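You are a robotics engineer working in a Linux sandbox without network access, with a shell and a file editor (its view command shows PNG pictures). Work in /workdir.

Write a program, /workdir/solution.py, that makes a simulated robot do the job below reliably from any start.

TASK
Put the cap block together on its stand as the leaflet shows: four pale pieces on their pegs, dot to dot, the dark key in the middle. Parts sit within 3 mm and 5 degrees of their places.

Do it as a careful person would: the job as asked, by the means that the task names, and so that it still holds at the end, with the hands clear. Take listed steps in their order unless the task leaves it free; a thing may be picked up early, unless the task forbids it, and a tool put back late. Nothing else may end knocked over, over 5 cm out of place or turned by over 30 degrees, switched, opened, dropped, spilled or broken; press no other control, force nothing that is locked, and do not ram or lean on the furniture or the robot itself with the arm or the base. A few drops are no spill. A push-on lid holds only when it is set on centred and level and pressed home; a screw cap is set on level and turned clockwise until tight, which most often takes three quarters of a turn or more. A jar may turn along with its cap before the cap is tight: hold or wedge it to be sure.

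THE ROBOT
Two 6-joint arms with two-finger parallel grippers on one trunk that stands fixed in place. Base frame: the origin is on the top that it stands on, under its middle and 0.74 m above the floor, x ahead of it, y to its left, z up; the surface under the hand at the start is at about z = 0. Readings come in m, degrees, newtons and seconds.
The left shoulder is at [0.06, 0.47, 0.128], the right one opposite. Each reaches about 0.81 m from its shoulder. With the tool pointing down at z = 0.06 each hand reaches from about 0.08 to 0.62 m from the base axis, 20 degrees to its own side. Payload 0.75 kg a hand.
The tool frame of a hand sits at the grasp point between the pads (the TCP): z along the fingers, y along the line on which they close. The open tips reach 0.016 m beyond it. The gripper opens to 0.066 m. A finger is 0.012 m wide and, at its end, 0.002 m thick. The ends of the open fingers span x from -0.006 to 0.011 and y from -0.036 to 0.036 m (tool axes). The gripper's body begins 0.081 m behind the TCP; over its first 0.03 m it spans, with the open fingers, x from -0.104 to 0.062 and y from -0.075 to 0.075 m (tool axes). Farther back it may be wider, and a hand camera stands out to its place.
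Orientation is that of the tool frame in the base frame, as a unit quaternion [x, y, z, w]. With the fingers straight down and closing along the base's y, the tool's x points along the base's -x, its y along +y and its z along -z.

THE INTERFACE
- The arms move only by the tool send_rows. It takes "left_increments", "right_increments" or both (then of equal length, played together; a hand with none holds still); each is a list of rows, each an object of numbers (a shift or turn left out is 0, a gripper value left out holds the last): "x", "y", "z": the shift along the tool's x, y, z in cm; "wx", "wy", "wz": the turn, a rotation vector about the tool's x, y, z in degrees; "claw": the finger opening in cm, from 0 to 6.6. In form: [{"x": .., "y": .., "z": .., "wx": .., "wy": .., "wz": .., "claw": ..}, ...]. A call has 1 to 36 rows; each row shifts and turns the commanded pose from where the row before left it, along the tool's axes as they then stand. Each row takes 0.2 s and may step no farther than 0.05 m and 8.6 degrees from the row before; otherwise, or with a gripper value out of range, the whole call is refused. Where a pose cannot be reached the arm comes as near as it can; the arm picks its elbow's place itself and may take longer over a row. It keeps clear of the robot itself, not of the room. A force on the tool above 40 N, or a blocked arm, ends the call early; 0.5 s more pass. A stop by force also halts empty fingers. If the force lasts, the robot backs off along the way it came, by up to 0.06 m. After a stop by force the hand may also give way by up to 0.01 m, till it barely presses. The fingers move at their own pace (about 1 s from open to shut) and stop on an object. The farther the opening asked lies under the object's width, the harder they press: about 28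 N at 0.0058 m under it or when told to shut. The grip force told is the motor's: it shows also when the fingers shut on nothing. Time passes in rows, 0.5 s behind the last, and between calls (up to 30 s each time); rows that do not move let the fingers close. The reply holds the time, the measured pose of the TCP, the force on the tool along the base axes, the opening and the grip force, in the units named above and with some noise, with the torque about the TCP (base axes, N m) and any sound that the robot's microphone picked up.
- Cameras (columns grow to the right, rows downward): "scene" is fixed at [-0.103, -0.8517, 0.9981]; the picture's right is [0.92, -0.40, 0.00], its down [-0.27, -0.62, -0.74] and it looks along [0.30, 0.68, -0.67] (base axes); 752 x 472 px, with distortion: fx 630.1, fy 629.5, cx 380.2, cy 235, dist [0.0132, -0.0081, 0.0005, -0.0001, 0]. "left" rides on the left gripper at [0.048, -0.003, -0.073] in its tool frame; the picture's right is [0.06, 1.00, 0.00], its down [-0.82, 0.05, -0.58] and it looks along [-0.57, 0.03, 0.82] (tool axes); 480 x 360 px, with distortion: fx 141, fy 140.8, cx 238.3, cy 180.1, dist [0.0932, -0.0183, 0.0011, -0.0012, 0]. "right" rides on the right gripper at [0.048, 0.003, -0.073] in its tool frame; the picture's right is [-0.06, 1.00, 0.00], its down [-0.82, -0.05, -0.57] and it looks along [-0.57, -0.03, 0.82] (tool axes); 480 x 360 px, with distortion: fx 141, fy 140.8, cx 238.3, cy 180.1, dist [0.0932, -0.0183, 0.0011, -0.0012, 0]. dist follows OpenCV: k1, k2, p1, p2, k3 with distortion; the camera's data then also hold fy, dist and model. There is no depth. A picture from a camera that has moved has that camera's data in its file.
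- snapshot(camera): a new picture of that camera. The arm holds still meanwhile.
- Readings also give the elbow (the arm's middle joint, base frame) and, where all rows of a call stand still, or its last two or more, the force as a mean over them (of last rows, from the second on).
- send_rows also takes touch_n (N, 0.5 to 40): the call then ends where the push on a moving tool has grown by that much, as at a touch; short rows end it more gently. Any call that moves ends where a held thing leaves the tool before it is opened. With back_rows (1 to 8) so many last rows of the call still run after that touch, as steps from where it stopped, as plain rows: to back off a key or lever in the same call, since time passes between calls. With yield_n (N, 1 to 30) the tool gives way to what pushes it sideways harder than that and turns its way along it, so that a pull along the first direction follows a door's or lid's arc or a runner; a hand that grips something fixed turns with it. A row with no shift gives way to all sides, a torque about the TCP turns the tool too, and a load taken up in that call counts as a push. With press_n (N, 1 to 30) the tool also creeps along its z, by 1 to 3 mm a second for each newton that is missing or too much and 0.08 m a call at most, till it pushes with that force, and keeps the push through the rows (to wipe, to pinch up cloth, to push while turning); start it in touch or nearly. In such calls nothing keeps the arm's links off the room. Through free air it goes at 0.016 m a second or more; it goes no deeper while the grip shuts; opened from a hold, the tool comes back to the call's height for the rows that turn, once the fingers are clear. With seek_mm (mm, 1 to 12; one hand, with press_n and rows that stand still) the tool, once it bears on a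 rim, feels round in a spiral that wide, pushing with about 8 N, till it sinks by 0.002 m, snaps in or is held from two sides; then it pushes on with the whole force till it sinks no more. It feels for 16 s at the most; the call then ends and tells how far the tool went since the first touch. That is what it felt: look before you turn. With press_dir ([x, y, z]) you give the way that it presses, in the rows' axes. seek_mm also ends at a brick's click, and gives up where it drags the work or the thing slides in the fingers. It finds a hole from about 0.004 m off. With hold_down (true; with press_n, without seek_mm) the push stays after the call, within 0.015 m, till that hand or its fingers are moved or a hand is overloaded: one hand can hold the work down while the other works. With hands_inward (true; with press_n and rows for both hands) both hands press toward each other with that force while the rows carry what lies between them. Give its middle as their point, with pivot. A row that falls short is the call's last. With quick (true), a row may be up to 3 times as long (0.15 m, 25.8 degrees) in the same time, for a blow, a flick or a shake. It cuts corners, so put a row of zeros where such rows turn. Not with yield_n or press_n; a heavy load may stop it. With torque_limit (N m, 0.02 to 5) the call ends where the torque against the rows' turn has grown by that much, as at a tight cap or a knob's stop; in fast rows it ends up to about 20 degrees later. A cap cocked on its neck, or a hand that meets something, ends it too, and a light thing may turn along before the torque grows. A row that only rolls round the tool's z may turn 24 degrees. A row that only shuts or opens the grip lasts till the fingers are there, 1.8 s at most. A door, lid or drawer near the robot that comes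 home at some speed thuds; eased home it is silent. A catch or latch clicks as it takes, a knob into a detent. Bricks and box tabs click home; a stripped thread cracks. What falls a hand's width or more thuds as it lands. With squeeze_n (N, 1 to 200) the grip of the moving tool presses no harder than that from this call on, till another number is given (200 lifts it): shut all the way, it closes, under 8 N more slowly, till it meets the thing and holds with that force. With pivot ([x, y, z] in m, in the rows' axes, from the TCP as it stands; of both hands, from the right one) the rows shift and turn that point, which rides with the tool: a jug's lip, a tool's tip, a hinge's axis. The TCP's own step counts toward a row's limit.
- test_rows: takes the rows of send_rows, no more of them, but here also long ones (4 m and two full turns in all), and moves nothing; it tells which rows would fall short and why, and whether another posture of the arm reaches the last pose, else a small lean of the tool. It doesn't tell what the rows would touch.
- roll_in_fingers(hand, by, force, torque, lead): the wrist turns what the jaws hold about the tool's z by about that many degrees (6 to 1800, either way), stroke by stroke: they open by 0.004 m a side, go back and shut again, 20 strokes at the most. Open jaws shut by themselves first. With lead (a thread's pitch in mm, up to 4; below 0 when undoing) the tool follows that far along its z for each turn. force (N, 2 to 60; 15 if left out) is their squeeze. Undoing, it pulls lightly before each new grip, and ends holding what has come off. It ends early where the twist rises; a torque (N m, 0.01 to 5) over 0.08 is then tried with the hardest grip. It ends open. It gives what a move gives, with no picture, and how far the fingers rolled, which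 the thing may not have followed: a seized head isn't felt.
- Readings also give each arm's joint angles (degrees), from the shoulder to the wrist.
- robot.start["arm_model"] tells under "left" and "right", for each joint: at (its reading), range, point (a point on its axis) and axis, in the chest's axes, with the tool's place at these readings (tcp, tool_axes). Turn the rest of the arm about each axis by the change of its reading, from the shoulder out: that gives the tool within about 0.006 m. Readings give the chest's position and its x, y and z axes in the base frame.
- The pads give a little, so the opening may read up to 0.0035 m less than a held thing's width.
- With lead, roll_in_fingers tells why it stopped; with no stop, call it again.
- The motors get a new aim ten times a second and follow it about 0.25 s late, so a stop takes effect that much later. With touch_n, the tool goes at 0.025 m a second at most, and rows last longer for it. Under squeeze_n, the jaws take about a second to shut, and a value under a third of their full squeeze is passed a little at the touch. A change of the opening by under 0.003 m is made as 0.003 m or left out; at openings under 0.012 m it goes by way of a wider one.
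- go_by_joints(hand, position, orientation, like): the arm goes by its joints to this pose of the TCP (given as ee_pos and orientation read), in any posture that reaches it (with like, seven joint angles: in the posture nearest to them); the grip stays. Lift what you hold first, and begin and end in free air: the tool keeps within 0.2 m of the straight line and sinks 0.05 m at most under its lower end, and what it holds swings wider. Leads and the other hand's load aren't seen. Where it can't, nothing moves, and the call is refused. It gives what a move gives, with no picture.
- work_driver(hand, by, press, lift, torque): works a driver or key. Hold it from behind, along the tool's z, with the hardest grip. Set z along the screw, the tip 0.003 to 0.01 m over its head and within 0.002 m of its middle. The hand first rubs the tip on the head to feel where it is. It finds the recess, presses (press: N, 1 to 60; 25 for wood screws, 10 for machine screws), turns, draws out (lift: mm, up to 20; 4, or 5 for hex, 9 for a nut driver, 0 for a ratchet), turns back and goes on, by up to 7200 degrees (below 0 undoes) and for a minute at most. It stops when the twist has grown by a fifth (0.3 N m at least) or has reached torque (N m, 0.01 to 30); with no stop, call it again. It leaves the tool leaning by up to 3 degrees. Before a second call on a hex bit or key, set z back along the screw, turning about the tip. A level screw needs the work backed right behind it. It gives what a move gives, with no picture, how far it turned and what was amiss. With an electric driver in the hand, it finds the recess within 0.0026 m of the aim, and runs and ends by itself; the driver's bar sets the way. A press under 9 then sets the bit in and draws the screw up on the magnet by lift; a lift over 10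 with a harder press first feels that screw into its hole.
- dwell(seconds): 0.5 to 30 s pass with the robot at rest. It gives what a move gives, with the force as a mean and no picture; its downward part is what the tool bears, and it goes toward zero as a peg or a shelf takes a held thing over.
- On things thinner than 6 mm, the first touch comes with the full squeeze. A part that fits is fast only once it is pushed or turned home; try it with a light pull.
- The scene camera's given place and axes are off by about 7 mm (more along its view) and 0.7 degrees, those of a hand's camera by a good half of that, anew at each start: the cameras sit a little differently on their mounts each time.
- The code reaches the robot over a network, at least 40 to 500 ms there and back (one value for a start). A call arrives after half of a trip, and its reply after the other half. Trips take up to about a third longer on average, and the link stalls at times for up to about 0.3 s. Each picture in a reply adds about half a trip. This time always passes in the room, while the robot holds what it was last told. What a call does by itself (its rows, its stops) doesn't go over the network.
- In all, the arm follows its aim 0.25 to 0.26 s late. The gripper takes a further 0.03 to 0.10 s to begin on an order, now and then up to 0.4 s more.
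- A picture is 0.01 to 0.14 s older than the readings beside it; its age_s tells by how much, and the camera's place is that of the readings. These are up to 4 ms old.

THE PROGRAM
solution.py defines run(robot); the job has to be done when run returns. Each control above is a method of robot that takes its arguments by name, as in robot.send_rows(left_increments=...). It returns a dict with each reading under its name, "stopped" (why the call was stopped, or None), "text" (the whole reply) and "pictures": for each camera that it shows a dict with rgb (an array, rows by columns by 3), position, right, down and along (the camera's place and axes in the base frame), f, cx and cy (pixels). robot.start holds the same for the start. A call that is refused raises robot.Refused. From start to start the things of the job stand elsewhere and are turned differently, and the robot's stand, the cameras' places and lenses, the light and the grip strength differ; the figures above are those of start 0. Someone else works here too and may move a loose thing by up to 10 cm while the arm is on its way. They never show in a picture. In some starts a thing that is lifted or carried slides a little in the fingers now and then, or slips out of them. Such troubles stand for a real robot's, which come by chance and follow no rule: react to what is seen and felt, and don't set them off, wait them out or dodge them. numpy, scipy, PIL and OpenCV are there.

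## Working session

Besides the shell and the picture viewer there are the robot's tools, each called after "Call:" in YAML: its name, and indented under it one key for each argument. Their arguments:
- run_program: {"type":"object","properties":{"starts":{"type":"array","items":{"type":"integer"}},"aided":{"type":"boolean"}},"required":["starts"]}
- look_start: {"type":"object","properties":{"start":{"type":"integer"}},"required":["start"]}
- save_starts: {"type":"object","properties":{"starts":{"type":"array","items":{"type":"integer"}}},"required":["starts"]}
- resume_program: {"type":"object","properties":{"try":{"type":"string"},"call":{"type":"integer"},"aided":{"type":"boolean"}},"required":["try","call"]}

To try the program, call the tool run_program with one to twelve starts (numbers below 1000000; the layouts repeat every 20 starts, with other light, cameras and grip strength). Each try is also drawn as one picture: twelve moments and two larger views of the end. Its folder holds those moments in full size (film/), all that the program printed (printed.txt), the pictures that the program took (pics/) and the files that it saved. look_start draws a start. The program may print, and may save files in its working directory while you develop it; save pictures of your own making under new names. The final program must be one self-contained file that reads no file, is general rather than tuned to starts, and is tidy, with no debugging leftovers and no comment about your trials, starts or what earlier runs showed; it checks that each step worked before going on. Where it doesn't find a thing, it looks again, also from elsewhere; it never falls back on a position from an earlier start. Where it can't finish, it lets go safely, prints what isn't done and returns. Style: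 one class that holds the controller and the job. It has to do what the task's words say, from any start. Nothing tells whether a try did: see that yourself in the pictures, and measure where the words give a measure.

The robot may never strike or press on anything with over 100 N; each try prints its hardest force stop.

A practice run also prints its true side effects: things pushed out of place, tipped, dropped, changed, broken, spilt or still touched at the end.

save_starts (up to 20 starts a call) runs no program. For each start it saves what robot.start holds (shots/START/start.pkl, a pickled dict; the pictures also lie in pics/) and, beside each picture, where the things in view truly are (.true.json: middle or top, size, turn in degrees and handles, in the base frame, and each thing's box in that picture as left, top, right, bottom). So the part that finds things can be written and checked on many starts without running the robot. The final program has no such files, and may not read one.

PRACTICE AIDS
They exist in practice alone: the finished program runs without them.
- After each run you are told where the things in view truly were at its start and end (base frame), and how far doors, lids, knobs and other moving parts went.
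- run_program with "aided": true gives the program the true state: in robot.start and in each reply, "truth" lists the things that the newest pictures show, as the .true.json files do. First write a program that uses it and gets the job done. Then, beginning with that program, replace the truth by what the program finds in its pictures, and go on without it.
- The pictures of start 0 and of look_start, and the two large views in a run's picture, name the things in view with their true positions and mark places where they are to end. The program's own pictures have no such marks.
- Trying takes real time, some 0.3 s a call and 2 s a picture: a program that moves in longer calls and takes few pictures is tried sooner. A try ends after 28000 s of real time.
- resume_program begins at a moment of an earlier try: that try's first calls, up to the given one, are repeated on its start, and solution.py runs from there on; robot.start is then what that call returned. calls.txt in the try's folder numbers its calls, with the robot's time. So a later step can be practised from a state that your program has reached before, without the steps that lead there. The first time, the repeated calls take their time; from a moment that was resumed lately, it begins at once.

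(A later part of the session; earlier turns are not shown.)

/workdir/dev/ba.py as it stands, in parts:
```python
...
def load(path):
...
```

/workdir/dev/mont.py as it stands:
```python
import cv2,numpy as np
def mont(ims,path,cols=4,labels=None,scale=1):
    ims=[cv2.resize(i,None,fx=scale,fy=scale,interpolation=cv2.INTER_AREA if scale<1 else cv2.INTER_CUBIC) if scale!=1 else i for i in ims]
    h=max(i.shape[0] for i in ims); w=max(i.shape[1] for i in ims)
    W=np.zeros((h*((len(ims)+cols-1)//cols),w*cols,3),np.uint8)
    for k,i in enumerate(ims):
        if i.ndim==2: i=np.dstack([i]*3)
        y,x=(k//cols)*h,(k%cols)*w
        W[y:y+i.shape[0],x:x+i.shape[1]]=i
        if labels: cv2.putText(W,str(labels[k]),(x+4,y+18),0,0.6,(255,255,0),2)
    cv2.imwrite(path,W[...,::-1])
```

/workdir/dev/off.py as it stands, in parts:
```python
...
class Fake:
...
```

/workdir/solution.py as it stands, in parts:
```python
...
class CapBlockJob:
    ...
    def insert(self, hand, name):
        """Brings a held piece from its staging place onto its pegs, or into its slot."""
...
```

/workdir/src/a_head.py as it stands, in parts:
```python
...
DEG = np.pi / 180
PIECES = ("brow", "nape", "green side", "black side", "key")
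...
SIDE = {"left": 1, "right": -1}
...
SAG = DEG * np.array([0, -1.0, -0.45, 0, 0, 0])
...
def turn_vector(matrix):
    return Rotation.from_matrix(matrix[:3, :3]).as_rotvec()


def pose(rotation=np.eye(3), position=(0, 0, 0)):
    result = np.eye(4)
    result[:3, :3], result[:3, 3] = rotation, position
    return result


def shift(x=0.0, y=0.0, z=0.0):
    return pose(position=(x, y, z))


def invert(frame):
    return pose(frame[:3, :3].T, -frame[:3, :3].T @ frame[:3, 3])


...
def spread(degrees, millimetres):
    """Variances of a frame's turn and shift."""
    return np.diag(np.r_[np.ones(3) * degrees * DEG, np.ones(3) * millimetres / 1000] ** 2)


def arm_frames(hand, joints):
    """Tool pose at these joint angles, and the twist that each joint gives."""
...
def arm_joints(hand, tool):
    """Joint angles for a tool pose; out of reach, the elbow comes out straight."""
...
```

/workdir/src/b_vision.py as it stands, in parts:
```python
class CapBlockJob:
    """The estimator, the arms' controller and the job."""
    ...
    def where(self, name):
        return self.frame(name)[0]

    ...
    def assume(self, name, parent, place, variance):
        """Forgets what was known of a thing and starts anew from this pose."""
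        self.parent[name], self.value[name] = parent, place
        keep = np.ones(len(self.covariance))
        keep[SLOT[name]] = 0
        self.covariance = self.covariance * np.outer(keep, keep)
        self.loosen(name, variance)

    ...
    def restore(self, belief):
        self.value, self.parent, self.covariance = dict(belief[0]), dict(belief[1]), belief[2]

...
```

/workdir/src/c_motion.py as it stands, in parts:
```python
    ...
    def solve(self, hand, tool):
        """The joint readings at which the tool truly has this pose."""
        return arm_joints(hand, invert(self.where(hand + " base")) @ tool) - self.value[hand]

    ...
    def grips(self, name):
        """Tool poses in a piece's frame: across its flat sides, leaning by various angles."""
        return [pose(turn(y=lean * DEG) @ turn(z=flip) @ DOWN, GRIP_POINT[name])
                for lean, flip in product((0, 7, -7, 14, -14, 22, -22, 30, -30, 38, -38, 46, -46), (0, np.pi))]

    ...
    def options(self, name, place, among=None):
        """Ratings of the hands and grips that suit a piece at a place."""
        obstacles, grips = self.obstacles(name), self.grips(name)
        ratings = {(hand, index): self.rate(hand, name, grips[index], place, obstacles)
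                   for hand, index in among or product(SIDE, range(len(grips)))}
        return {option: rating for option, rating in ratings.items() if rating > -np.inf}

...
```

```bash
cd /workdir/dev; cat > t8.py <<'E'
from off import *
s=1
st=pickle.load(open(f'../shots/{s}/start.pkl','rb')); job=CapBlockJob(Fake(st))
b,job.mount=pickle.load(open('belief1.pkl','rb')); job.restore(b)
for n in PIECES:
    print(n,turn_vector(job.where(n))/DEG)
    if 'side' in n:
        print({k[0][0]+str(k[1]):round(float(v),1) for k,v in job.options(n,job.where(n)).items()})
        print({k[0][0]+str(k[1]):round(float(v),1) for k,v in job.options(n,None).items()})
        for h in SIDE:
          for g in job.grips(n)[:2]:
            print(h,job.solve(h,job.where(n)@g)/DEG,job.solve(h,job.where('stand')@g)/DEG,job.solve(h,shift(z=0.08)@job.where('stand')@g)/DEG)
    job.assume(n,'stand',pose(),spread(1,1))
E
python3 t8.py; wc -l ../src/*
```

```text
brow [ 0.0049  0.0005 38.8399]
nape [-0.0075  0.0036 71.6793]
green side [   0.0071   -0.0017 -107.3095]
{'r0': 2.0, 'r1': 2.1, 'r2': 1.9, 'r3': 1.9, 'r4': 1.9, 'r5': 1.9, 'r6': 1.7, 'r7': 1.8, 'r8': 1.7, 'r9': 1.8, 'r10': 1.6, 'r11': 1.7, 'r12': 1.3, 'r13': 1.7, 'r14': 1.5, 'r15': 1.0, 'r18': 1.4, 'r19': 0.1, 'r22': 1.2}
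{'l0': 0.5, 'l1': 0.4, 'l2': 0.3, 'l5': 0.3}
left [ 61.9987  70.1268  10.9352  -2.2521 100.0975 -47.1929] [56.0095 28.5716 74.1817 -2.2674 78.3613 54.3386] [56.0305 26.8271 61.6526 -2.2639 92.6349 54.3244]
left [ 61.9987  70.1268  10.9352  -2.2521 100.0975 132.8071] [  56.0095   28.5716   74.1817   -2.2674   78.3613 -125.6614] [  56.0305   26.8271   61.6526   -2.2639   92.6349 -125.6756]
right [ 35.3618  25.2223  89.0346   1.7549  66.8469 142.263 ] [ 62.1264  62.8124  11.4787   1.741  106.7971  61.5877] [ 62.1175  56.0893  11.4787   1.7424 113.5202  61.5831]
right [ 35.3618  25.2223  89.0346   1.7549  66.8469 -37.737 ] [  62.1264   62.8124   11.4787    1.741   106.7971 -118.4123] [  62.1175   56.0893   11.4787    1.7424  113.5202 -118.4169]
black side [ -0.0127  -0.0101 -60.3078]
{'l0': 2.1, 'l1': 2.0, 'l2': 1.9, 'l3': 1.9, 'l4': 1.9, 'l5': 1.9, 'l6': 1.8, 'l7': 1.7, 'l8': 1.8, 'l9': 1.8, 'l10': 1.7, 'l11': 1.6, 'l12': 1.3, 'l13': 1.6, 'l14': 1.6, 'l15': 0.9, 'l16': 0.1, 'l17': 1.5, 'l18': 1.4, 'l19': 0.0, 'l21': 1.4, 'l22': 1.3, 'l25': 1.2}
{'r0': 0.5, 'r1': 0.4, 'r2': 0.0, 'r5': 0.3}
left [ 17.5395 -10.5792 138.4493  -2.2907  53.1755 -44.5287] [61.7925 53.8336 28.6449 -2.2604 98.6499 60.0723] [ 61.8092  55.5642  10.9352  -2.2714 114.629   60.0483]
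left [ 17.5395 -10.5792 138.4493  -2.2907  53.1755 135.4713] [  61.7925   53.8336   28.6449   -2.2604   98.6499 -119.9277] [  61.8092   55.5642   10.9352   -2.2714  114.629  -119.9517]
right [ 74.6348  70.7883  11.4787   1.7739  98.8146 134.5635] [56.9435 35.0519 62.4965  1.7364 83.5427 56.3913] [56.9335 35.1278 47.0394  1.7364 98.9239 56.3895]
right [ 74.6348  70.7883  11.4787   1.7739  98.8146 -45.4365] [  56.9435   35.0519   62.4965    1.7364   83.5427 -123.6087] [  56.9335   35.1278   47.0394    1.7364   98.9239 -123.6105]
key [ -0.0022  -0.0047 -79.2956]
  341 ../src/a_head.py
  294 ../src/b_vision.py
  222 ../src/c_motion.py
  197 ../src/d_job.py
 1054 total
```

Call:
run_program:
  starts: [0]

```text
start 0: the program ran to its end; ended at 314 s after 147 calls; force stops 0; side effects: none; picture: runs/006_start0/film.png
truly, at the start (base frame, m): brow piece middle [0.185, 0.204, 0.044], turned -63.0 degrees; nape piece middle [0.223, -0.235, 0.043], turned -3.0 degrees; side piece middle [0.442, 0.098, 0.043], turned 10.0 degrees; side piece middle [0.379, 0.379, 0.043], turned -37.0 degrees; block key middle [0.496, 0.238, 0.044], turned 10.0 degrees; cap block leaflet middle [0.65, -0.102, 0.133], turned -90.0 degrees
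truly, at the end (base frame, m): brow piece middle [0.277, 0.02, 0.094], turned -90.0 degrees; nape piece middle [0.393, 0.02, 0.093], turned -90.0 degrees; side piece middle [0.442, 0.098, 0.043], turned 10.0 degrees; side piece middle [0.379, 0.379, 0.043], turned -37.0 degrees; block key middle [0.496, 0.238, 0.044], turned 10.0 degrees; cap block leaflet middle [0.65, -0.102, 0.133], turned -90.0 degrees
09 0.28 0.44]
  #135 t292 drive r T at [391.78  25.35 114.54] miss [1.18 1.57 3.46] [ 0.52 -0.57 -0.07] F[ 0. -0.  0.]  nape blk [ 1.63  1.98 20.51] [ 0.52 -0.57 -0.07]
  #136 t294 drive r T at [391.48  24.74 108.39] miss [0.87 0.95 1.32] [ 0.19 -0.34 -0.1 ] F[-2. -5. -1.]  nape blk [ 1.15  1.1  14.34] [ 0.19 -0.34 -0.1 ]
  #137 t296 drive r T at [391.37  23.84 102.24] miss [ 0.77  0.05 -0.83] [ 0.03 -0.11  0.14] F[2. 4. 0.]  nape blk [0.85 0.08 8.17] [ 0.03 -0.11  0.14]
  #138 t297 drive r T at [391.91  24.54  97.55] miss [ 1.31  0.75 -1.53] [ 0.39 -0.21  0.15] F[ 1.  2. -0.]  nape blk [1.47 1.07 3.49] [ 0.39 -0.21  0.15]
  #139 t299 drive r T at [391.52  23.76  95.82] miss [ 0.92 -0.02  0.75] [ 0.27 -0.08  0.14] F[3. 3. 2.]  nape blk [0.98 0.2  1.75] [ 0.27 -0.08  0.14]
  #140 t300 drive r T at [391.56  24.64  95.61] miss [0.96 0.85 4.54] [ 0.13 -0.66  0.35] F[0. 2. 9.]  nape blk [1.48 0.98 1.58] [ 0.13 -0.66  0.35]
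  #141 t302 drive r T at [391.93  24.88  95.45] miss [1.32 1.09 8.37] [ 0.33 -0.9   0.52] F[-1.  1. 12.]  nape blk [2.03 1.39 1.44] [ 0.33 -0.9   0.52]
  #142 t304 drive r T at [391.99  24.74  95.29] miss [ 1.38  0.95 12.22] [ 0.53 -1.24  0.71] F[-1.  1. 14.]  nape blk [2.35 1.43 1.32] [ 0.53 -1.24  0.71]
LOWER 0.0013164935684433702
  refit key True 17 26
 #143 see right {'st': '40/84', 'br': '50/50', 'na': '117/122', 'gr': '137/140', 'ke': '16/26'} ['br', 'gr', 'ke', 'na'] grip [52.78 -0.33 44.91] [ 0.62 -0.67  0.35] w0.0484 nape blk [1.47 0.7  1.61] [ 0.29 -0.42  0.47]
INSERT nape True
  #144 t306 drive r T at [392.27  24.28  95.29] miss [0.51 0.21 0.04] [0.01 0.04 0.05] F[-5. -7.  0.]  nape blk [1.95 0.93 1.65] [ 0.31 -0.38  0.52]
  #145 fingers right 0.066 0.0656 0.0
  #146 t313 drive r   at [357.31  24.25 176.09] miss [ 0.48  1.86 -2.46] [-0.07  0.05 -0.1 ] F[ 0.  2. -2.]  
  refit key True 49 65
 #147 see right {'st': '56/79', 'br': '61/67', 'na': '54/57', 'gr': '85/85', 'bl': '16/16', 'ke': '49/65'} ['bl', 'br', 'gr', 'ke', 'na', 'st'] 
LETGO nape blk [1.34 0.02 1.49] [-0.29 -0.04  0.65] misfit 2.35
PLAN green side [445.22 102.19  42.87] None
Not done: no grip reaches the green side.
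END brow blk [ 0.22 -0.15  1.61] [ 0.01 -0.16  0.08]
END nape blk [1.34 0.02 1.49] [-0.29 -0.04  0.65]
END green side blk [107.6   26.88 -48.89] [ -0.01   0.02 100.35]
END black side blk [ 44.05 412.23 -48.79] [ 0.    0.02 53.12]
END key blk [161.17 218.6  -48.83] [ -0.01   0.01 -80.12]
END stand [337.87  23.95  48.74] [ 0.01 -0.02  0.01] cpu 18 calls 147
```

```bash
cd /workdir/runs/006_start0; ls . pics | head -40 | tr '\n' ' '; head -c 14000 printed.txt | cut -c1-230
```

```text
.: calls.txt film film.png log.pkl pics printed.txt solution.py  pics: 000_left.json 000_left.png 000_right.json 000_right.png 000_scene.json 000_scene.png 006_scene.json 006_scene.png 009_left.json 009_left.png 012_left.json 012_left.png 015_left.json 015_left.png 018_left.json 018_left.png 021_left.json 021_left.png 026_right.json 026_right.png 029_right.json 029_right.png 032_right.json 032_right.png 035_right.json 035_right.png 038_right.json 038_right.png 043_left.json 043_left.png   #1 fingers left 0.066 0.066 0.1
  #3 fingers right 0.066 0.066 0.0
  found stand [331.12  27.55  48.8 ] [-0.    0.   -1.17]
  found brow [184.09 215.47  43.39] [ 0.    0.   26.89]
  found green side [439.62 106.58  42.98] [ 0.    0.   99.96]
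  found black side [377.9  389.73  42.97] [ 0.    0.   53.15]
  found key [493.08 244.84  43.66] [ -0.     0.   -82.73]
 #5 see scene {} ['bl', 'br', 'gr', 'ke', 'st'] 
  #6 t18 drive l   at [332.   28.3 224.3] miss [-0.27 -1.5  -4.03] [ 0.64  0.31 -0.11] F[ 5. -8.  4.]  
  refit key False 1 21
 #7 see left {'st': '112/117', 'gr': '85/95', 'ke': '10/20'} ['gr', 'st'] 
  #8 t25 drive l   at [240.48   8.94 169.35] miss [-2.51  0.38  4.21] [-0.74  0.   -0.09] F[ 0. -1.  2.]  
  refit green side True 12 15
  found nape [ 225.09 -230.62   42.82] [-0.    0.   87.27]
 #9 see left {'st': '112/119', 'gr': '12/15'} ['gr', 'na', 'st'] 
  #10 t32 drive l   at [304.    48.14 192.63] miss [ 2.43  2.08 -0.61] [-0.01  0.03  0.15] F[-3.  5. -1.]  
 #11 see left {'st': '114/118', 'br': '14/16', 'na': '44/46', 'gr': '40/41', 'bl': '19/19', 'ke': '14/15'} ['bl', 'br', 'gr', 'ke', 'na', 'st'] 
  #12 t40 drive l   at [298.93  86.29 184.17] miss [ 0.07 -0.08  3.52] [-0.38  0.06  0.23] F[1. 0. 3.]  
 #13 see left {'st': '102/115', 'na': '25/25', 'gr': '90/104'} ['gr', 'na', 'st'] 
  #14 t47 drive l   at [397.12 101.77 160.79] miss [ 3.17  0.12 -4.32] [ 0.27 -0.59 -0.28] F[2. 1. 2.]  
  refit key False 1 15
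 #15 see left {'st': '111/118', 'br': '7/10', 'na': '5/5', 'gr': '48/50', 'ke': '5/15'} ['gr', 'st'] 
  #16 t54 drive l   at [277.96 469.55 303.05] miss [-2.04 -0.45  3.05] [-0.25 -0.51  0.23] F[ 2. -0.  2.]  
  #17 t60 drive r   at [327.9  10.8 229.4] miss [-0.76 -0.49  1.92] [ 0.07 -0.15 -0.  ] F[ 0. -1.  1.]  
 #18 see right {'st': '101/106', 'br': '35/40', 'gr': '39/40', 'bl': '20/21', 'ke': '26/28'} ['bl', 'br', 'gr', 'ke', 'st'] 
  #19 t66 drive r   at [400.1  -48.77 159.74] miss [ 2.42 -0.72 -5.35] [-0.66  0.47  0.03] F[6. 6. 0.]  
 #20 see right {'st': '114/117', 'gr': '31/32', 'bl': '73/74', 'ke': '0/1'} ['bl', 'gr', 'st'] 
  #21 t73 drive r   at [334.06 -16.71 195.52] miss [-2.74 -0.45  2.32] [ 0.73 -0.07  0.47] F[-4. -4. -2.]  
 #22 see right {'st': '118/124', 'na': '23/23', 'gr': '51/54'} ['gr', 'na', 'st'] 
  #23 t81 drive r   at [304.53 -36.14 184.45] miss [1.12 1.88 3.81] [ 0.09 -0.24  0.08] F[0. 1. 2.]  
  refit key True 18 22
 #24 see right {'st': '102/113', 'br': '45/51', 'gr': '29/34', 'bl': '14/14', 'ke': '18/22'} ['br', 'gr', 'ke', 'st'] 
  #25 t88 drive r   at [241.77  37.99 162.37] miss [-2.25  0.17 -2.72] [-0.04  0.28 -0.08] F[-0.  1.  2.]  
 #26 see right {'st': '116/118', 'br': '52/55', 'gr': '62/67', 'bl': '3/4', 'ke': '23/26'} ['br', 'gr', 'ke', 'st'] 
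PLAN brow [187.39 208.36  43.44] ('left', 'toolz', array([ 0.,  0., -1.]), 'toolx', array([-1.,  0.,  0.]), False)
  #27 t97 drive r   at [ 277.55 -470.71  304.33] miss [-2.45 -0.71  4.33] [-0.04 -0.69  0.21] F[3. 0. 2.]  
  #28 t104 drive l   at [189.52 209.97 130.6 ] miss [-0.02  0.5  -0.24] [ 0.32 -0.02  0.02] F[1. 0. 2.]  
 #29 see left {'st': '10/40', 'br': '83/83', 'bl': '53/55', 'ke': '44/46'} ['bl', 'br', 'ke'] 
  #30 t106 drive l   at [188.16 210.07 109.14] miss [-1.59  0.76 -0.76] [ 0.11  0.17 -0.49] F[ 0. -0.  2.]  
  #31 t108 drive l   at [190.16 209.8  107.93] miss [ 0.42  0.49 -1.97] [0.21 0.2  0.34] F[-2.  3. -1.]  
 #32 see left {'st': '2/31', 'br': '95/95', 'bl': '56/58', 'ke': '49/50'} ['bl', 'br', 'ke'] 
  #33 t111 drive l   at [190.16 208.43  81.  ] miss [ 0.45 -0.78  0.41] [-0.24 -0.45 -0.09] F[ 0. -1.  2.]  
 #34 see left {'st': '0/15', 'br': '115/115', 'bl': '59/63', 'ke': '55/55'} ['bl', 'br', 'ke'] 
  #35 t114 drive l   at [190.63 209.26  47.59] miss [0.86 0.04 0.52] [-0.27  0.14  0.11] F[ 0. -0.  2.]  
 #36 see left {'br': '144/148', 'bl': '52/56', 'ke': '53/55'} ['bl', 'br', 'ke'] 
  #37 fingers left 0 0.0484 27.3
 #38 see left {'br': '143/148', 'bl': '53/56', 'ke': '26/28'} ['bl', 'br', 'ke'] grip [-54.86   0.03  46.66] [-0.16  0.48  0.12] w0.0484 
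  #39 t120 drive l   at [188.78 210.71  75.7 ] miss [-0.95  1.51 -1.11] [0.5  0.26 0.22] F[-1.  0. -4.]  
 #40 see left {'st': '0/10', 'br': '143/146', 'bl': '36/38', 'ke': '30/32'} ['bl', 'br', 'ke'] grip [-54.84   0.03  46.69] [-0.16  0.48  0.12] w0.0484 
PICK brow True
  #41 t126 drive l   at [281.42  22.52 134.13] miss [-1.41 -1.37 -1.31] [ 0.07 -0.3  -0.29] F[ 1. -1.  1.]  brow blk [-1.17 -1.3  38.68] [ 0.07 -0.3  -0.29]
  refit brow True 112 137
 #42 see left {'st': '65/67', 'br': '112/137', 'na': '36/37', 'gr': '2/4'} ['br', 'na', 'st'] grip [-54.79   0.01  46.9 ] [-0.2   0.5   0.15] w0.0484 brow blk [-1.22 -0.99 38.39] [ 0.11 -0.2  -0.47]
  #43 t129 drive l   at [282.02  23.27 124.48] miss [-0.94 -0.53 -0.15] [-0.18  0.53  0.27] F[ 1. -1.  1.]  brow blk [-1.37 -0.69 28.87] [-0.18  0.53  0.27]
 #44 see left {'st': '65/68', 'br': '113/126', 'na': '32/33', 'gr': '5/7'} ['br', 'na', 'st'] grip [-54.77   0.02  47.03] [-0.2   0.48  0.22] w0.0484 brow blk [-1.58 -0.41 28.2 ] [-0.14  0.67  0.18]
  #45 t131 drive l   at [284.59  24.66 115.7 ] miss [ 1.59  0.91 -1.06] [ 0.27 -0.09  0.25] F[ 1. -1.  1.]  brow blk [ 1.66  1.12 19.94] [ 0.27 -0.09  0.25]
  #46 t133 drive l   at [281.36  23.95 113.27] miss [-1.63  0.2  -3.48] [ 0.27  0.03 -0.11] F[ 2. -2. -3.]  brow blk [-1.66  0.42 17.52] [ 0.27  0.03 -0.11]
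  #47 t134 drive l   at [283.4   25.89 114.53] miss [ 0.4   2.14 -2.22] [ 0.4   0.26 -0.21] F[ 0. -2. -3.]  brow blk [ 0.19  2.48 18.79] [ 0.4   0.26 -0.21]
  #48 t136 drive l   at [283.46  22.25 117.23] miss [ 0.46 -1.5   0.48] [-0.42 -0.08  0.25] F[ 2. -3. -2.]  brow blk [ 0.53 -1.86 21.47] [-0.42 -0.08  0.25]
  #49 t138 drive l   at [283.07  23.95 117.89] miss [0.08 0.2  1.13] [ 0.05  0.02 -0.42] F[ 3. -5. -2.]  brow blk [ 0.06  0.27 22.13] [ 0.05  0.02 -0.42]
 #50 see left {'st': '71/71', 'br': '112/125', 'na': '26/27', 'gr': '7/9'} ['br', 'na', 'st'] grip [-54.77   0.01  47.04] [-0.19  0.47  0.21] w0.0484 brow blk [-0.44  0.16 22.13] [-0.    0.04 -0.49]
  #51 t140 drive l T at [284.    22.94 116.84] miss [ 1.   -0.8   4.08] [-0.12 -0.41  0.14] F[-1.  1. -0.]  brow blk [ 1.34 -0.9  21.06] [-0.12 -0.41  0.14]
  #52 t142 drive l T at [283.6   22.88 112.42] miss [ 0.6  -0.86  3.66] [-0.45 -0.18  0.  ] F[ 1. -1.  3.]  brow blk [ 0.76 -1.23 16.65] [-0.45 -0.18  0.  ]
  #53 t144 drive l T at [283.81  23.29 111.92] miss [ 0.81 -0.45  7.16] [-0.45 -0.18 -0.  ] F[ 0.  1. 10.]  brow blk [ 0.96 -0.82 16.15] [-0.45 -0.18 -0.  ]
  #54 t145 drive l T at [283.6   23.37 112.09] miss [ 0.59 -0.37 11.33] [-0.69 -0.52  0.09] F[-3.  4. 12.]  brow blk [ 1.03 -0.94 16.31] [-0.69 -0.52  0.1 ]
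LOWER 0.016311462521966413
  refit green side True 11 17
 #55 see left {'st': '72/72', 'br': '114/125', 'na': '22/23', 'gr': '11/17'} ['br', 'gr', 'na', 'st'] grip [-54.85   0.03  46.99] [-0.34 -0.07  0.22] w0.0484 brow blk [ 0.54 -0.74 16.27] [-0.53 -0.01 -0.07]
  #56 t148 drive l T at [282.88  23.93 122.86] miss [-0.04  0.18 -1.85] [ 0.16 -0.07  0.02] F[-2.  1. -4.]  brow blk [ 0.02  0.31 27.15] [ 0.16 -0.07  0.02]
 #57 see left {'st': '71/71', 'br': '110/128', 'na': '28/29', 'gr': '4/6'} ['br', 'na', 'st'] grip [-54.88   0.04  46.99] [-0.39 -0.17  0.23] w0.0484 brow blk [-0.28  0.26 27.65] [0.22 0.01 0.06]
  #58 t150 drive l   at [283.89  21.84 120.21] miss [ 0.99 -1.94  3.5 ] [-0.5  -0.35  0.11] F[ 1. -2.  1.]  brow blk [ 1.28 -2.35 24.49] [-0.5  -0.35  0.11]
  #59 t152 drive l   at [282.01  23.89 114.69] miss [-0.89  0.11 -2.02] [-0.16  0.22  0.09] F[-1.  2. -1.]  brow blk [-1.07 -0.02 19.  ] [-0.16  0.22  0.09]
  #60 t154 drive l   at [283.23  25.55 117.21] miss [0.33 1.78 0.5 ] [ 0.53 -0.12 -0.12] F[-3.  6. -3.]  brow blk [ 0.43  2.22 21.5 ] [ 0.53 -0.12 -0.12]
  #61 t155 drive l   at [282.7   22.87 116.91] miss [-0.19 -0.91  0.2 ] [-0.15  0.11 -0.12] F[-2.  2. -1.]  brow blk [-0.28 -1.03 21.21] [-0.15  0.11 -0.12]
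  #62 t157 drive l   at [283.1   22.66 116.73] miss [ 0.2  -1.11  0.02] [-0.16 -0.    0.11] F[ 3. -4.  1.]  brow blk [ 0.21 -1.25 21.02] [-0.16 -0.    0.11]
  #63 t158 drive l   at [283.91  24.54 116.66] miss [ 1.02  0.77 -0.05] [ 0.41 -0.35  0.1 ] F[ 2. -3. -2.]  brow blk [ 1.3   1.1  20.93] [ 0.41 -0.35  0.1 ]
 #64 see left {'st': '72/72', 'br': '113/126', 'na': '22/22', 'gr': '5/7'} ['br', 'na', 'st'] grip [-54.87   0.04  46.98] [-0.4  -0.18  0.25] w0.0484 brow blk [ 0.63  1.18 21.07] [ 0.41 -0.19  0.04]
  #65 t161 drive l   at [282.03  23.86 115.47] miss [-0.87  0.09 -1.23] [-0.12  0.26 -0.06] F[ 3. -6. -0.]  brow blk [-1.08 -0.01 19.78] [-0.12  0.26 -0.06]
  #66 t162 drive l   at [283.14  24.45 115.9 ] miss [ 0.24  0.67 -0.8 ] [ 0.11  0.03 -0.06] F[-0. -0. -3.]  brow blk [ 0.21  0.77 20.2 ] [ 0.11  0.03 -0.06]
  #67 t164 drive l   at [282.33  24.23 116.59] miss [-0.57  0.46 -0.11] [0.22 0.03 0.06] F[-1.  3. -4.]  brow blk [-0.6   0.64 20.89] [0.22 0.03 0.06]
  #68 t165 drive l   at [282.43  23.14 118.39] miss [-0.47 -0.63  1.69] [-0.12  0.15  0.07] F[-1.  2. -3.]  brow blk [-0.59 -0.74 22.69] [-0.12  0.15  0.07]
  #69 t167 drive l   at [283.92  23.43 115.87] miss [ 1.02 -0.34 -0.83] [-0.24 -0.31  0.04] F[ 2. -5. -1.]  brow blk [ 1.27 -0.54 20.16] [-0.24 -0.31  0.04]
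  #70 t169 drive l   at [281.85  25.46 116.43] miss [-1.05  1.69 -0.28] [ 0.34  0.37 -0.05] F[-3.  4. -3.]  brow blk [-1.36  1.97 20.74] [ 0.34  0.37 -0.05]
 #71 see left {'st': '71/71', 'br': '112/124', 'na': '21/22', 'gr': '7/9'} ['br', 'na', 'st'] grip [-54.88   0.04  46.99] [-0.4  -0.2   0.24] w0.0484 brow blk [-1.47  2.01 20.92] [ 0.38  0.36 -0.03]
  #72 t171 drive l   at [283.49  24.73 117.65] miss [0.58 0.96 0.94] [ 0.21 -0.06 -0.07] F[-3.  4. -3.]  brow blk [ 0.64  1.13 21.94] [ 0.21 -0.06 -0.07]
  #73 t173 drive l   at [283.46  21.83 117.39] miss [ 0.56 -1.94  0.68] [-0.6  -0.06 -0.08] F[ 1. -3.  1.]  brow blk [ 0.61 -2.42 21.68] [-0.6  -0.06 -0.08]
  #74 t174 drive l   at [282.77  24.   116.08] miss [-0.14  0.23 -0.62] [ 0.19 -0.28  0.03] F[ 1. -2. -1.]  brow blk [ 0.1   0.39 20.36] [ 0.19 -0.28  0.03]
 #75 see left {'st': '72/72', 'br': '112/125', 'na': '21/22', 'gr': '6/8'} ['br', 'na', 'st'] grip [-54.88   0.03  46.99] [-0.4  -0.19  0.24] w0.0484 brow blk [-0.35  0.63 20.39] [ 0.24 -0.26  0.03]
  #76 t177 drive l T at [282.2   23.32 114.26] miss [-0.7  -0.44  1.55] [-0.27  0.16 -0.06] F[-1. -0.  0.]  brow blk [-0.83 -0.66 18.56] [-0.27  0.16 -0.06]
  #77 t178 drive l T at [283.2   23.83 109.61] miss [0.3  0.07 0.9 ] [-0.39 -0.07  0.25] F[ 1. -2.  1.]  brow blk [ 0.35 -0.26 13.9 ] [-0.39 -0.07  0.25]
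  #78 t180 drive l T at [283.4   23.84 107.2 ] miss [0.5  0.07 2.5 ] [-0.27 -0.07 -0.1 ] F[ 0. -1.  0.]  brow blk [ 0.55 -0.14 11.49] [-0.27 -0.07 -0.1 ]
  #79 t181 drive l T at [283.49  23.64 102.1 ] miss [ 0.59 -0.12  1.39] [-0.16 -0.07 -0.13] F[ 2. -1.  0.]  brow blk [ 0.64 -0.24  6.39] [-0.16 -0.07 -0.13]
  #80 t183 drive l T at [283.69  23.36  98.28] miss [ 0.79 -0.4   1.57] [-0.16  0.05 -0.03] F[-0.  1.  1.]  brow blk [ 0.75 -0.53  2.57] [-0.16  0.05 -0.03]
  #81 t184 drive l T at [283.79  23.46  97.2 ] miss [ 0.88 -0.31  4.49] [-0.16 -0.06 -0.04] F[ 2. -1. 12.]  brow blk [ 0.93 -0.44  1.49] [-0.16 -0.06 -0.04]
  #82 t186 drive l T at [283.77  23.55  97.06] miss [ 0.87 -0.21  8.36] [-0.62 -0.29 -0.06] F[ 1. -0. 16.]  brow blk [ 1.11 -0.72  1.35] [-0.62 -0.29 -0.06]
  #83 t188 drive l T at [283.76  23.53  97.  ] miss [ 0.86 -0.23 12.29] [-0.62 -0.51 -0.07] F[-1.  5. 17.]  brow blk [ 1.28 -0.74  1.28] [-0.62 -0.51 -0.07]
LOWER 0.00127613882425877
  refit green side False 13 25
 #84 see left {'st': '76/78', 'br': '116/124', 'na': '5/6', 'gr': '13/25'} ['br', 'st'] grip [-54.94   0.15  46.76] [-0.8  -0.65  0.21] w0.0484 brow blk [ 0.37 -0.64  1.57] [-0.22  0.05 -0.04]
INSERT brow True
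  #85 t191 drive l T at [283.5   23.78  96.98] miss [ 0.23  0.36 -0.07] [ 0.01 -0.1  -0.02] F[-2.  3.  0.]  brow blk [ 0.68 -0.27  1.49] [-0.22 -0.04 -0.06]
  #86 fingers left 0.066 0.0656 0.0
  #87 t197 drive l   at [281.47  24.61 182.52] miss [-0.99 -0.66  1.5 ] [0.12 0.21 0.18] F[ 1. -0. -2.]  
  refit green side True 21 30
 #88 see left {'st': '94/98', 'br': '78/82', 'na': '58/58', 'gr': '21/30', 'bl': '10/10'} ['br', 'gr', 'na', 'st'] 
LETGO brow blk [ 0.24 -0.15  1.35] [-0.14  0.12  0.15] misfit 1.53
PLAN nape [ 226.72 -232.18   42.87] ('right', 'toolz', array([ 0.37,  0.  , -0.93]), 'toolx', array([ 0.93, -0.  ,  0.37]), False)
  #89 t204 drive l   at [276.06 469.53 302.8 ] miss [-3.94 -0.47  2.8 ] [-0.1  -1.14 -0.15] F[ 3. -1.  3.]  
  #91 t214 drive r   at [ 225.47 -270.19  126.15] miss [ 0.45 -1.37 -2.36] [-0.36  0.25 -0.21] F[ 1. -0.  1.]  
 #92 see right {'na': '71/71'} ['na'] 
  #93 t217 drive r   at [ 225.47 -258.28  108.44] miss [-0.06  2.09  0.29] [-0.12 -0.    0.06] F[ 0. -0.  2.]  
  #94 t218 drive r   at [ 224.93 -260.59  109.78] miss [-0.6  -0.22  1.63] [ 0.5  -0.35  0.14] F[ 2.  1. -1.]  
 #95 see right {'na': '80/80'} ['na'] 
  #96 t221 drive r   at [ 226.52 -249.27   78.72] miss [ 0.37 -0.39 -0.91] [-0.25  0.11 -0.01] F[-0. -0.  2.]  
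 #97 see right {'na': '105/107'} ['na'] 
  #98 t225 drive r   at [ 227.52 -236.45   46.01] miss [ 0.79 -0.73 -1.04] [-0.05  0.43 -0.22] F[-0. -0.  2.]  
 #99 see right {'na': '156/161'} ['na'] 
  #100 fingers right 0 0.0484 28.1
 #101 see right {'na': '157/161'} ['na'] grip [52.77 -0.16 45.37] [ 0.12 -0.05  0.22] w0.0484 
  #102 t231 drive r   at [ 226.37 -234.01   75.66] miss [-0.97  1.73  0.2 ] [ 0.05 -0.25  0.33] F[ 1. -0. -4.]  
 #103 see right {'na': '157/161'} ['na'] grip [52.76 -0.16 45.38] [ 0.1  -0.07  0.22] w0.0484 
PICK nape True
  #105 t248 drive r   at [390.79  22.21 123.62] miss [  0.04  -1.66 -10.48] [-1.02  0.64 -0.28] F[ 5.  7. -0.]  nape blk [-0.47 -2.48 29.49] [-1.02  0.64 -0.28]
  refit key True 31 45
 #106 see right {'st': '14/34', 'br': '55/55', 'na': '114/122', 'gr': '114/115', 'ke': '31/45'} ['br', 'gr', 'ke', 'na'] grip [52.76 -0.22 45.31] [0.17 0.04 0.21] w0.0484 nape blk [-1.16 -1.95 30.08] [-0.9   0.49 -0.17]
  #107 t251 drive r   at [390.24 
```

View /workdir/runs/006_start0/film.png

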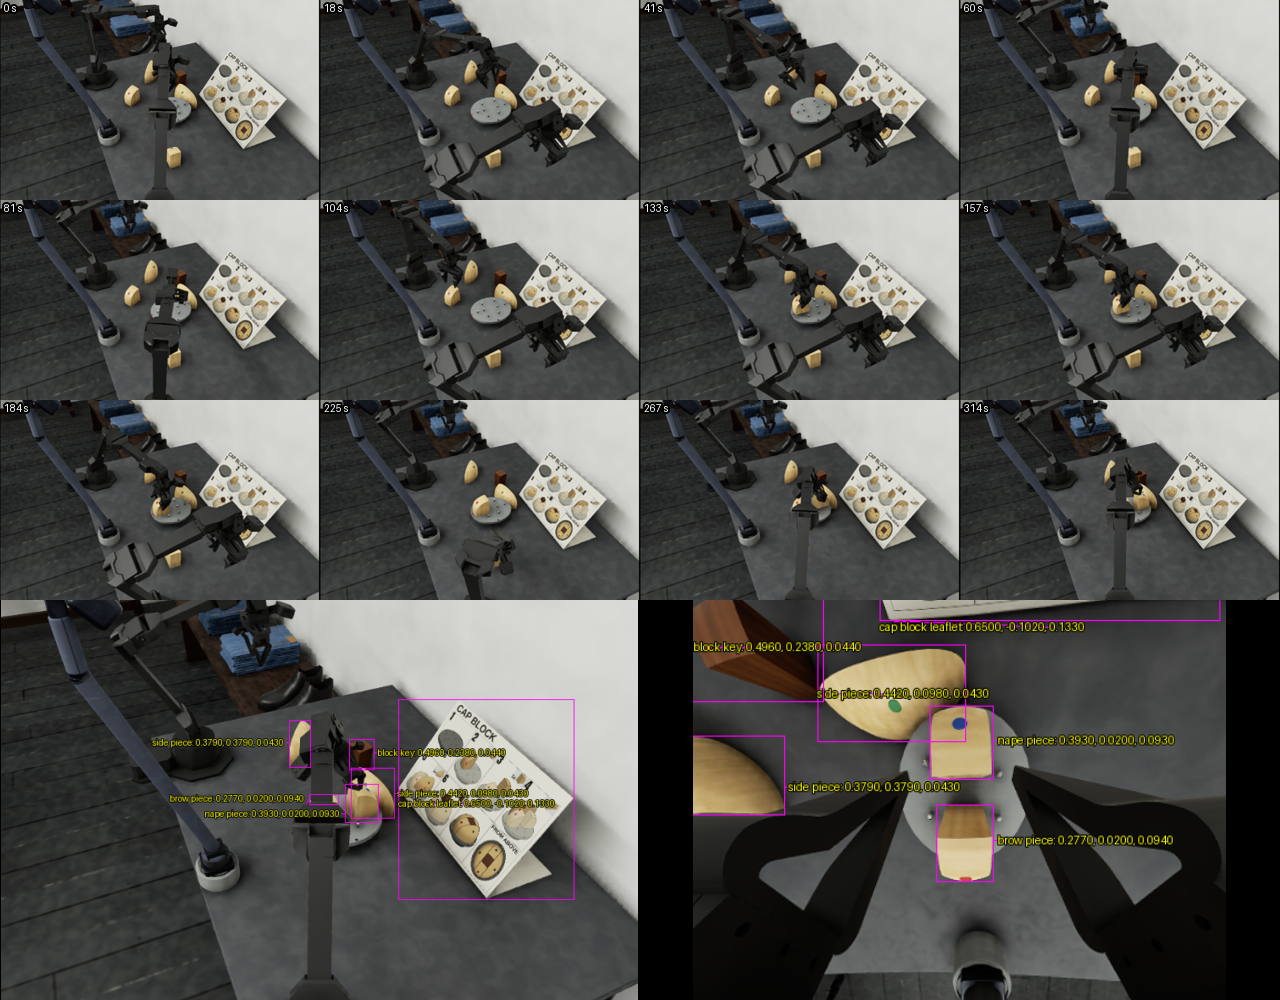

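```bash
cd /workdir/dev; cat > t9.py <<'E'
from off import *
np.set_printoptions(precision=2,suppress=True,linewidth=220,sign='+',floatmode='fixed')
L=[e for e in pickle.load(open(sys.argv[1]+'/log.pkl','rb')) if e['kind']=='drive']
for a,e in list(zip(L,L[1:]))[int(sys.argv[2]):int(sys.argv[3])]:
    if a['hand']!=e['hand']: continue
    js=[0,1,2,4]
    print(e['hand'][0],'T' if e['touching'] else ' ',' | '.join(f"want{(e['goal'][j]-a['q'][j])/DEG:+.2f} dc{(e['cmd'][j]-a['cmd'][j])/DEG:+.2f} dq{(e['q'][j]-a['q'][j])/DEG:+.2f} lag{(e['cmd'][j]-e['q'][j])/DEG:+.2f}" for j in js))
E
python3 t9.py ../runs/006_start0 18 52
```

```text
l   want-0.28 dc-0.56 dq-0.38 lag-0.13 | want+0.14 dc+0.14 dq+0.21 lag-0.43 | want+1.62 dc+1.62 dq+1.53 lag-0.07 | want-1.67 dc-1.67 dq-1.58 lag-0.16
l   want+0.14 dc+0.42 dq+0.01 lag+0.28 | want+0.09 dc+0.09 dq+0.26 lag-0.60 | want+1.25 dc+1.25 dq+1.17 lag+0.02 | want-1.46 dc-1.46 dq-1.34 lag-0.28
l   want+0.13 dc+0.13 dq+0.32 lag+0.08 | want-0.17 dc-1.27 dq-0.08 lag-1.80 | want+0.09 dc+0.09 dq+0.60 lag-0.49 | want-0.12 dc-0.12 dq-0.47 lag+0.08
l   want-0.19 dc-0.47 dq-0.36 lag-0.03 | want-0.10 dc-0.10 dq-0.04 lag-1.85 | want-0.51 dc-1.21 dq-0.17 lag-1.53 | want+0.35 dc+0.75 dq+0.44 lag+0.39
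l   want+0.17 dc+0.45 dq+0.15 lag+0.27 | want-0.05 dc-0.05 dq-0.04 lag-1.86 | want-0.34 dc-0.34 dq-0.45 lag-1.42 | want-0.08 dc-0.37 dq-0.40 lag+0.43
l   want+0.01 dc+0.01 dq-0.00 lag+0.28 | want-0.01 dc-0.01 dq-0.03 lag-1.85 | want+0.11 dc+0.74 dq-0.08 lag-0.60 | want+0.32 dc+0.60 dq+0.59 lag+0.44
l T want+0.02 dc-0.02 dq+0.08 lag+0.18 | want+0.15 dc+1.25 dq+0.06 lag-0.66 | want+0.74 dc+0.81 dq+0.11 lag+0.11 | want-0.93 dc-1.33 dq-0.50 lag-0.39
l T want-0.06 dc-0.14 dq-0.10 lag+0.13 | want+0.22 dc+0.13 dq-0.05 lag-0.48 | want+1.19 dc+0.55 dq+0.93 lag-0.28 | want-1.11 dc-0.68 dq-1.08 lag+0.01
l T want+0.04 dc+0.09 dq-0.04 lag+0.26 | want+0.41 dc+0.14 dq-0.04 lag-0.30 | want+0.79 dc+0.54 dq+0.17 lag+0.09 | want-0.71 dc-0.68 dq-0.12 lag-0.55
l T want+0.08 dc+0.10 dq+0.09 lag+0.27 | want+0.60 dc+0.15 dq-0.33 lag+0.18 | want+1.14 dc+0.52 dq+0.52 lag+0.09 | want-1.26 dc-0.67 dq-0.56 lag-0.66
l T want+0.16 dc+0.17 dq+0.20 lag+0.24 | want-0.16 dc-2.05 dq-0.07 lag-1.81 | want-2.21 dc-3.53 dq-2.01 lag-1.43 | want+2.81 dc+3.91 dq+2.63 lag+0.62
l   want+0.01 dc-0.07 dq+0.04 lag+0.12 | want+0.07 dc+0.82 dq-0.02 lag-0.96 | want+1.12 dc+2.02 dq+0.59 lag-0.01 | want-1.35 dc-1.93 dq-1.35 lag+0.04
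l   want-0.03 dc-0.11 dq-0.05 lag+0.07 | want+0.09 dc+0.39 dq+0.01 lag-0.58 | want+0.52 dc+0.52 dq+1.05 lag-0.53 | want-0.00 dc-0.00 dq-0.49 lag+0.52
l   want+0.02 dc+0.08 dq+0.04 lag+0.11 | want+0.08 dc+0.08 dq+0.07 lag-0.57 | want-0.53 dc-1.23 dq-0.61 lag-1.15 | want+0.48 dc+0.88 dq+0.99 lag+0.41
l   want-0.01 dc-0.04 dq-0.01 lag+0.08 | want+0.01 dc+0.01 dq+0.10 lag-0.66 | want+0.08 dc+0.56 dq-0.10 lag-0.49 | want-0.51 dc-0.91 dq-0.50 lag-0.00
l   want-0.00 dc-0.00 dq+0.01 lag+0.07 | want-0.09 dc-0.89 dq+0.04 lag-1.59 | want+0.19 dc+0.41 dq-0.04 lag-0.04 | want-0.01 dc-0.01 dq-0.06 lag+0.05
l   want-0.01 dc-0.03 dq+0.04 lag-0.01 | want-0.13 dc-0.43 dq-0.01 lag-2.00 | want+0.22 dc+0.22 dq+0.04 lag+0.14 | want+0.05 dc+0.22 dq+0.33 lag-0.06
l   want-0.06 dc-0.13 dq-0.09 lag-0.05 | want-0.12 dc-0.12 dq-0.18 lag-1.95 | want+0.19 dc+0.19 dq+0.53 lag-0.19 | want-0.33 dc-0.50 dq-0.59 lag+0.03
l   want+0.03 dc+0.10 dq-0.02 lag+0.06 | want+0.06 dc+0.57 dq+0.06 lag-1.43 | want-0.33 dc-1.03 dq-0.18 lag-1.04 | want+0.26 dc+0.66 dq+0.22 lag+0.47
l   want+0.05 dc+0.17 dq+0.11 lag+0.12 | want-0.00 dc-0.04 dq+0.02 lag-1.49 | want-0.15 dc-0.15 dq-0.16 lag-1.03 | want+0.04 dc+0.04 dq+0.24 lag+0.27
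l   want-0.06 dc-0.21 dq-0.05 lag-0.03 | want-0.02 dc-0.19 dq-0.02 lag-1.65 | want+0.01 dc+0.07 dq-0.31 lag-0.64 | want-0.20 dc-0.60 dq+0.08 lag-0.41
l   want-0.01 dc-0.02 dq-0.03 lag-0.03 | want+0.00 dc+0.03 dq-0.07 lag-1.55 | want+0.32 dc+0.96 dq+0.61 lag-0.30 | want-0.28 dc-0.28 dq-0.85 lag+0.15
l   want+0.02 dc+0.06 dq-0.03 lag+0.07 | want+0.08 dc+0.77 dq+0.01 lag-0.80 | want-0.29 dc-0.99 dq-0.13 lag-1.16 | want+0.56 dc+0.96 dq+0.94 lag+0.17
l   want+0.05 dc+0.11 dq-0.00 lag+0.19 | want+0.03 dc+0.10 dq-0.01 lag-0.69 | want-0.14 dc-0.14 dq-0.26 lag-1.04 | want-0.36 dc-0.76 dq-0.05 lag-0.54
l   want+0.05 dc+0.17 dq+0.01 lag+0.35 | want+0.04 dc+0.04 dq+0.03 lag-0.67 | want+0.12 dc+0.79 dq+0.01 lag-0.26 | want-0.31 dc-0.31 dq-0.75 lag-0.10
l   want+0.04 dc+0.07 dq+0.18 lag+0.23 | want+0.01 dc+0.01 dq+0.00 lag-0.67 | want+0.11 dc+0.13 dq+0.24 lag-0.37 | want+0.44 dc+0.84 dq+0.36 lag+0.38
l T want-0.12 dc-0.40 dq-0.13 lag-0.04 | want+0.15 dc+0.15 dq-0.01 lag-0.50 | want+0.42 dc+0.42 dq+0.40 lag-0.35 | want-0.59 dc-0.99 dq-0.58 lag-0.03
l T want+0.01 dc+0.03 dq-0.07 lag+0.06 | want+0.30 dc+0.13 dq-0.01 lag-0.36 | want+0.57 dc+0.55 dq+0.91 lag-0.72 | want-0.70 dc-0.68 dq-1.12 lag+0.40
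l T want+0.08 dc+0.19 dq+0.00 lag+0.25 | want+0.45 dc+0.14 dq+0.19 lag-0.40 | want+0.19 dc+0.53 dq+0.15 lag-0.33 | want-0.26 dc-0.67 dq-0.23 lag-0.04
l T want+0.08 dc+0.06 dq+0.02 lag+0.29 | want+0.41 dc+0.15 dq+0.31 lag-0.57 | want+0.55 dc+0.52 dq+0.46 lag-0.27 | want-0.70 dc-0.67 dq-0.67 lag-0.04
l T want+0.06 dc+0.00 dq-0.05 lag+0.34 | want+0.26 dc+0.16 dq+0.27 lag-0.67 | want+0.60 dc+0.50 dq+0.29 lag-0.06 | want-0.69 dc-0.66 dq-0.50 lag-0.21
l T want+0.11 dc+0.00 dq+0.03 lag+0.31 | want+0.17 dc+0.17 dq-0.00 lag-0.49 | want+0.80 dc+0.49 dq+0.22 lag+0.21 | want-0.85 dc-0.66 dq-0.27 lag-0.60
l T want+0.08 dc+0.00 dq-0.01 lag+0.32 | want+0.35 dc+0.18 dq-0.40 lag+0.08 | want+1.05 dc+0.47 dq+0.71 lag-0.03 | want-1.24 dc-0.65 dq-0.82 lag-0.43
l T want+0.09 dc+0.00 dq+0.08 lag+0.24 | want+0.94 dc+0.19 dq-0.07 lag+0.35 | want+0.81 dc+0.46 dq+0.14 lag+0.29 | want-1.06 dc-0.65 dq-0.17 lag-0.91
```

```bash
cd /workdir/runs/006_start0; head -12 calls.txt | cut -c1-200; sed -n 50,60p calls.txt | cut -c1-200; wc -l calls.txt; ls pics | grep png | wc -l; du -sh .; df -h /workdir | tail -1; cat pics/009_left.json
```

```text
1 1.6 s send_rows
2 3.2 s go_by_joints
3 4.8 s send_rows
4 7.4 s go_by_joints
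5 7.8 s snapshot
6 18.0 s send_rows
7 18.4 s snapshot
8 24.7 s send_rows
9 25.2 s snapshot
10 32.0 s send_rows
11 32.4 s snapshot
12 40.5 s send_rows
50 138.1 s snapshot
51 140.1 s send_rows
52 141.9 s send_rows
53 143.5 s send_rows
54 145.3 s send_rows
55 145.7 s snapshot
56 148.1 s send_rows
57 148.5 s snapshot
58 150.5 s send_rows
59 152.1 s send_rows
60 153.6 s send_rows
147 calls.txt
44
19M	.
/dev/vda        252G  1.6G   80G   2% /
{"position": [0.2978, 0.0772, 0.2887], "right": [0.8183, 0.5749, -0.0077], "down": [0.415, -0.5813, 0.6999], "along": [0.3979, -0.5759, -0.7142], "f": 141.0, "cx": 238.3, "cy": 180.1, "fy": 140.8, "dist": [0.0932, -0.0183, 0.0011, -0.0012, 0], "model": "radial", "age_s": 0.066}
```

```bash
cd /workdir; cat src/a_head.py > solution.py; cat >> solution.py <<'E'
np.set_printoptions(precision=2, suppress=True, linewidth=220)
def run(robot):
    h='left'
    def T(r): return pose(Rotation.from_quat(r[h+'_orientation']).as_matrix(), r[h+'_ee_pos'])
    def show(tag,r):
        print(tag, r['time_s'], r['stopped'], T(r)[:3,3]*1000, turn_vector(T(r)@invert(T0))/DEG, r[h+'_wrist_force'], '|', ' '.join(l for l in r['text'].split('\n') if not l.startswith(('left_','right_','chest','time_s'))))
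    r=robot.start; T0=T(r); show('start',r)
    def rows(rs,**k):
        r=robot.send_rows(left_increments=rs,**k); show(str(k)+str(rs[0]),r); return r
    rows([{'z':-0.7},{},{}])
    rows([{}]*3,press_n=10,seek_mm=4)
    rows([{}]*3)
    r=rows([{'z':-0.3}]*3+[{}]*2)
    r=rows([{'z':-0.3}]*6+[{}]*2)
    r=rows([{'x':0.3},{},{}])
    r=rows([{'z':0.3}]*10+[{}]*2,touch_n=8)
    rows([{}]*3)
    r=rows([{}]*3,press_n=10,seek_mm=5)
    q=arm_joints(h,T(r)); C=arm_frames(h,q+SAG)[0]
    r=robot.go_by_joints(hand=h,position=C[:3,3].tolist(),orientation=Rotation.from_matrix(C[:3,:3]).as_quat().tolist(),like=np.insert(q/DEG,2,0).tolist()); show('joints',r)
    r=rows([{'z':-0.3}]*9+[{}]*2)
    r=rows([{'y':0.3},{},{}])
    r=rows([{}]*3,press_n=10,seek_mm=5)
    r=rows([{'z':-0.3}]*9+[{}]*2)
    r=rows([{'wz':3},{},{}])
    r=rows([{}]*3,press_n=10,seek_mm=5)
    r=rows([{'z':-0.3}]*9+[{}]*2)
E
```

```text
(no output)
```

Call:
resume_program:
  try: "006_start0"
  call: 54

```text
start 0: the program ran to its end; ended at 218 s after 17 calls; force stops 0; side effects: block brow is still touched; picture: runs/007_start0/film.png
truly, at the start (base frame, m): brow piece middle [0.185, 0.204, 0.044], turned -63.0 degrees; nape piece middle [0.223, -0.235, 0.043], turned -3.0 degrees; side piece middle [0.442, 0.098, 0.043], turned 10.0 degrees; side piece middle [0.379, 0.379, 0.043], turned -37.0 degrees; block key middle [0.496, 0.238, 0.044], turned 10.0 degrees; cap block leaflet middle [0.65, -0.102, 0.133], turned -90.0 degrees
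truly, at the end (base frame, m): brow piece middle [0.277, 0.02, 0.111], turned -91.0 degrees; nape piece middle [0.223, -0.235, 0.043], turned -3.0 degrees; side piece middle [0.442, 0.098, 0.043], turned 10.0 degrees; side piece middle [0.379, 0.379, 0.043], turned -37.0 degrees; block key middle [0.496, 0.238, 0.044], turned 10.0 degrees; cap block leaflet middle [0.65, -0.102, 0.133], turned -90.0 degrees
d pose now lies on the row's line, as far along as the tool got [281.8  27.5 100.4] [0.12 0.12 0.34] [-0.7, 2.2, -1.5] | left joints allow a turn about the tool's z of: [230.0, -110.0] stopped in row 6 (left hand): the force on the tool changed by as much as was asked; the commanded pose now lies on the row's line, as far along as the tool got
{}{} 176.5 None [281.8  27.5 100.4] [0.12 0.23 0.34] [-1.4, 1.3, -2.0] | left joints allow a turn about the tool's z of: [230.0, -110.0]
{'press_n': 10, 'seek_mm': 5}{} 194.5 None [282.6  28.   96.4] [-1.59 -0.36  0.38] [6.1, -14.5, 6.7] | left joints allow a turn about the tool's z of: [230.0, -110.0] the left tool went since the first touch: [0.0003, 0.0015, -0.0012]
joints 195.8 None [282.4  28.   96.4] [-1.59 -0.36  0.5 ] [-0.2, 0.8, -1.4] | 
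{}{'z': -0.3} 199.0 None [281.3  30.  112.7] [-0.46  0.45  0.24] [-0.6, 0.9, -4.7] | left joints allow a turn about the tool's z of: [230.0, -110.0]
{}{'y': 0.3} 200.5 None [282.5  30.4 115.4] [-0.68  0.34  0.36] [3.6, -7.6, -1.6] | left joints allow a turn about the tool's z of: [230.0, -110.0]
{'press_n': 10, 'seek_mm': 5}{} 205.0 stopped in row 3 (left hand): it sank and bears again, or is held from two sides; the commanded pose is now the measured one [282.2  27.4  95.7] [-2.16 -0.82  0.51] [1.2, -3.4, 5.9] | left joints allow a turn about the tool's z of: [230.0, -110.0] the left tool went since the first touch: [-0.0007, -0.0027, -0.0158] stopped in row 3 (left hand): it sank and bears again, or is held from two sides; the commanded pose is now the measured one
{}{'z': -0.3} 208.2 None [281.8  28.1 107. ] [-1.59 -0.13  0.5 ] [3.0, -6.4, -7.2] | left joints allow a turn about the tool's z of: [230.0, -110.0]
{}{'wz': 3} 209.8 None [281.6  27.9 108.9] [-1.75 -0.02 -1.45] [1.1, -4.8, -7.9] | left joints allow a turn about the tool's z of: [230.0, -110.0]
{'press_n': 10, 'seek_mm': 5}{} 214.5 stopped in row 3 (left hand): it sank and bears again, or is held from two sides; the commanded pose is now the measured one [282.6  26.3  95.4] [ 1.1   1.27 -1.4 ] [1.3, -0.9, 4.4] | left joints allow a turn about the tool's z of: [230.0, -110.0] the left tool went since the first touch: [0.0004, -0.0018, -0.0102] stopped in row 3 (left hand): it sank and bears again, or is held from two sides; the commanded pose is now the measured one
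{}{'z': -0.3} 217.7 None [282.3  26.6 112.3] [ 1.78  1.85 -1.3 ] [-1.2, 1.9, -4.1] | left joints allow a turn about the tool's z of: [230.0, -110.0]
```

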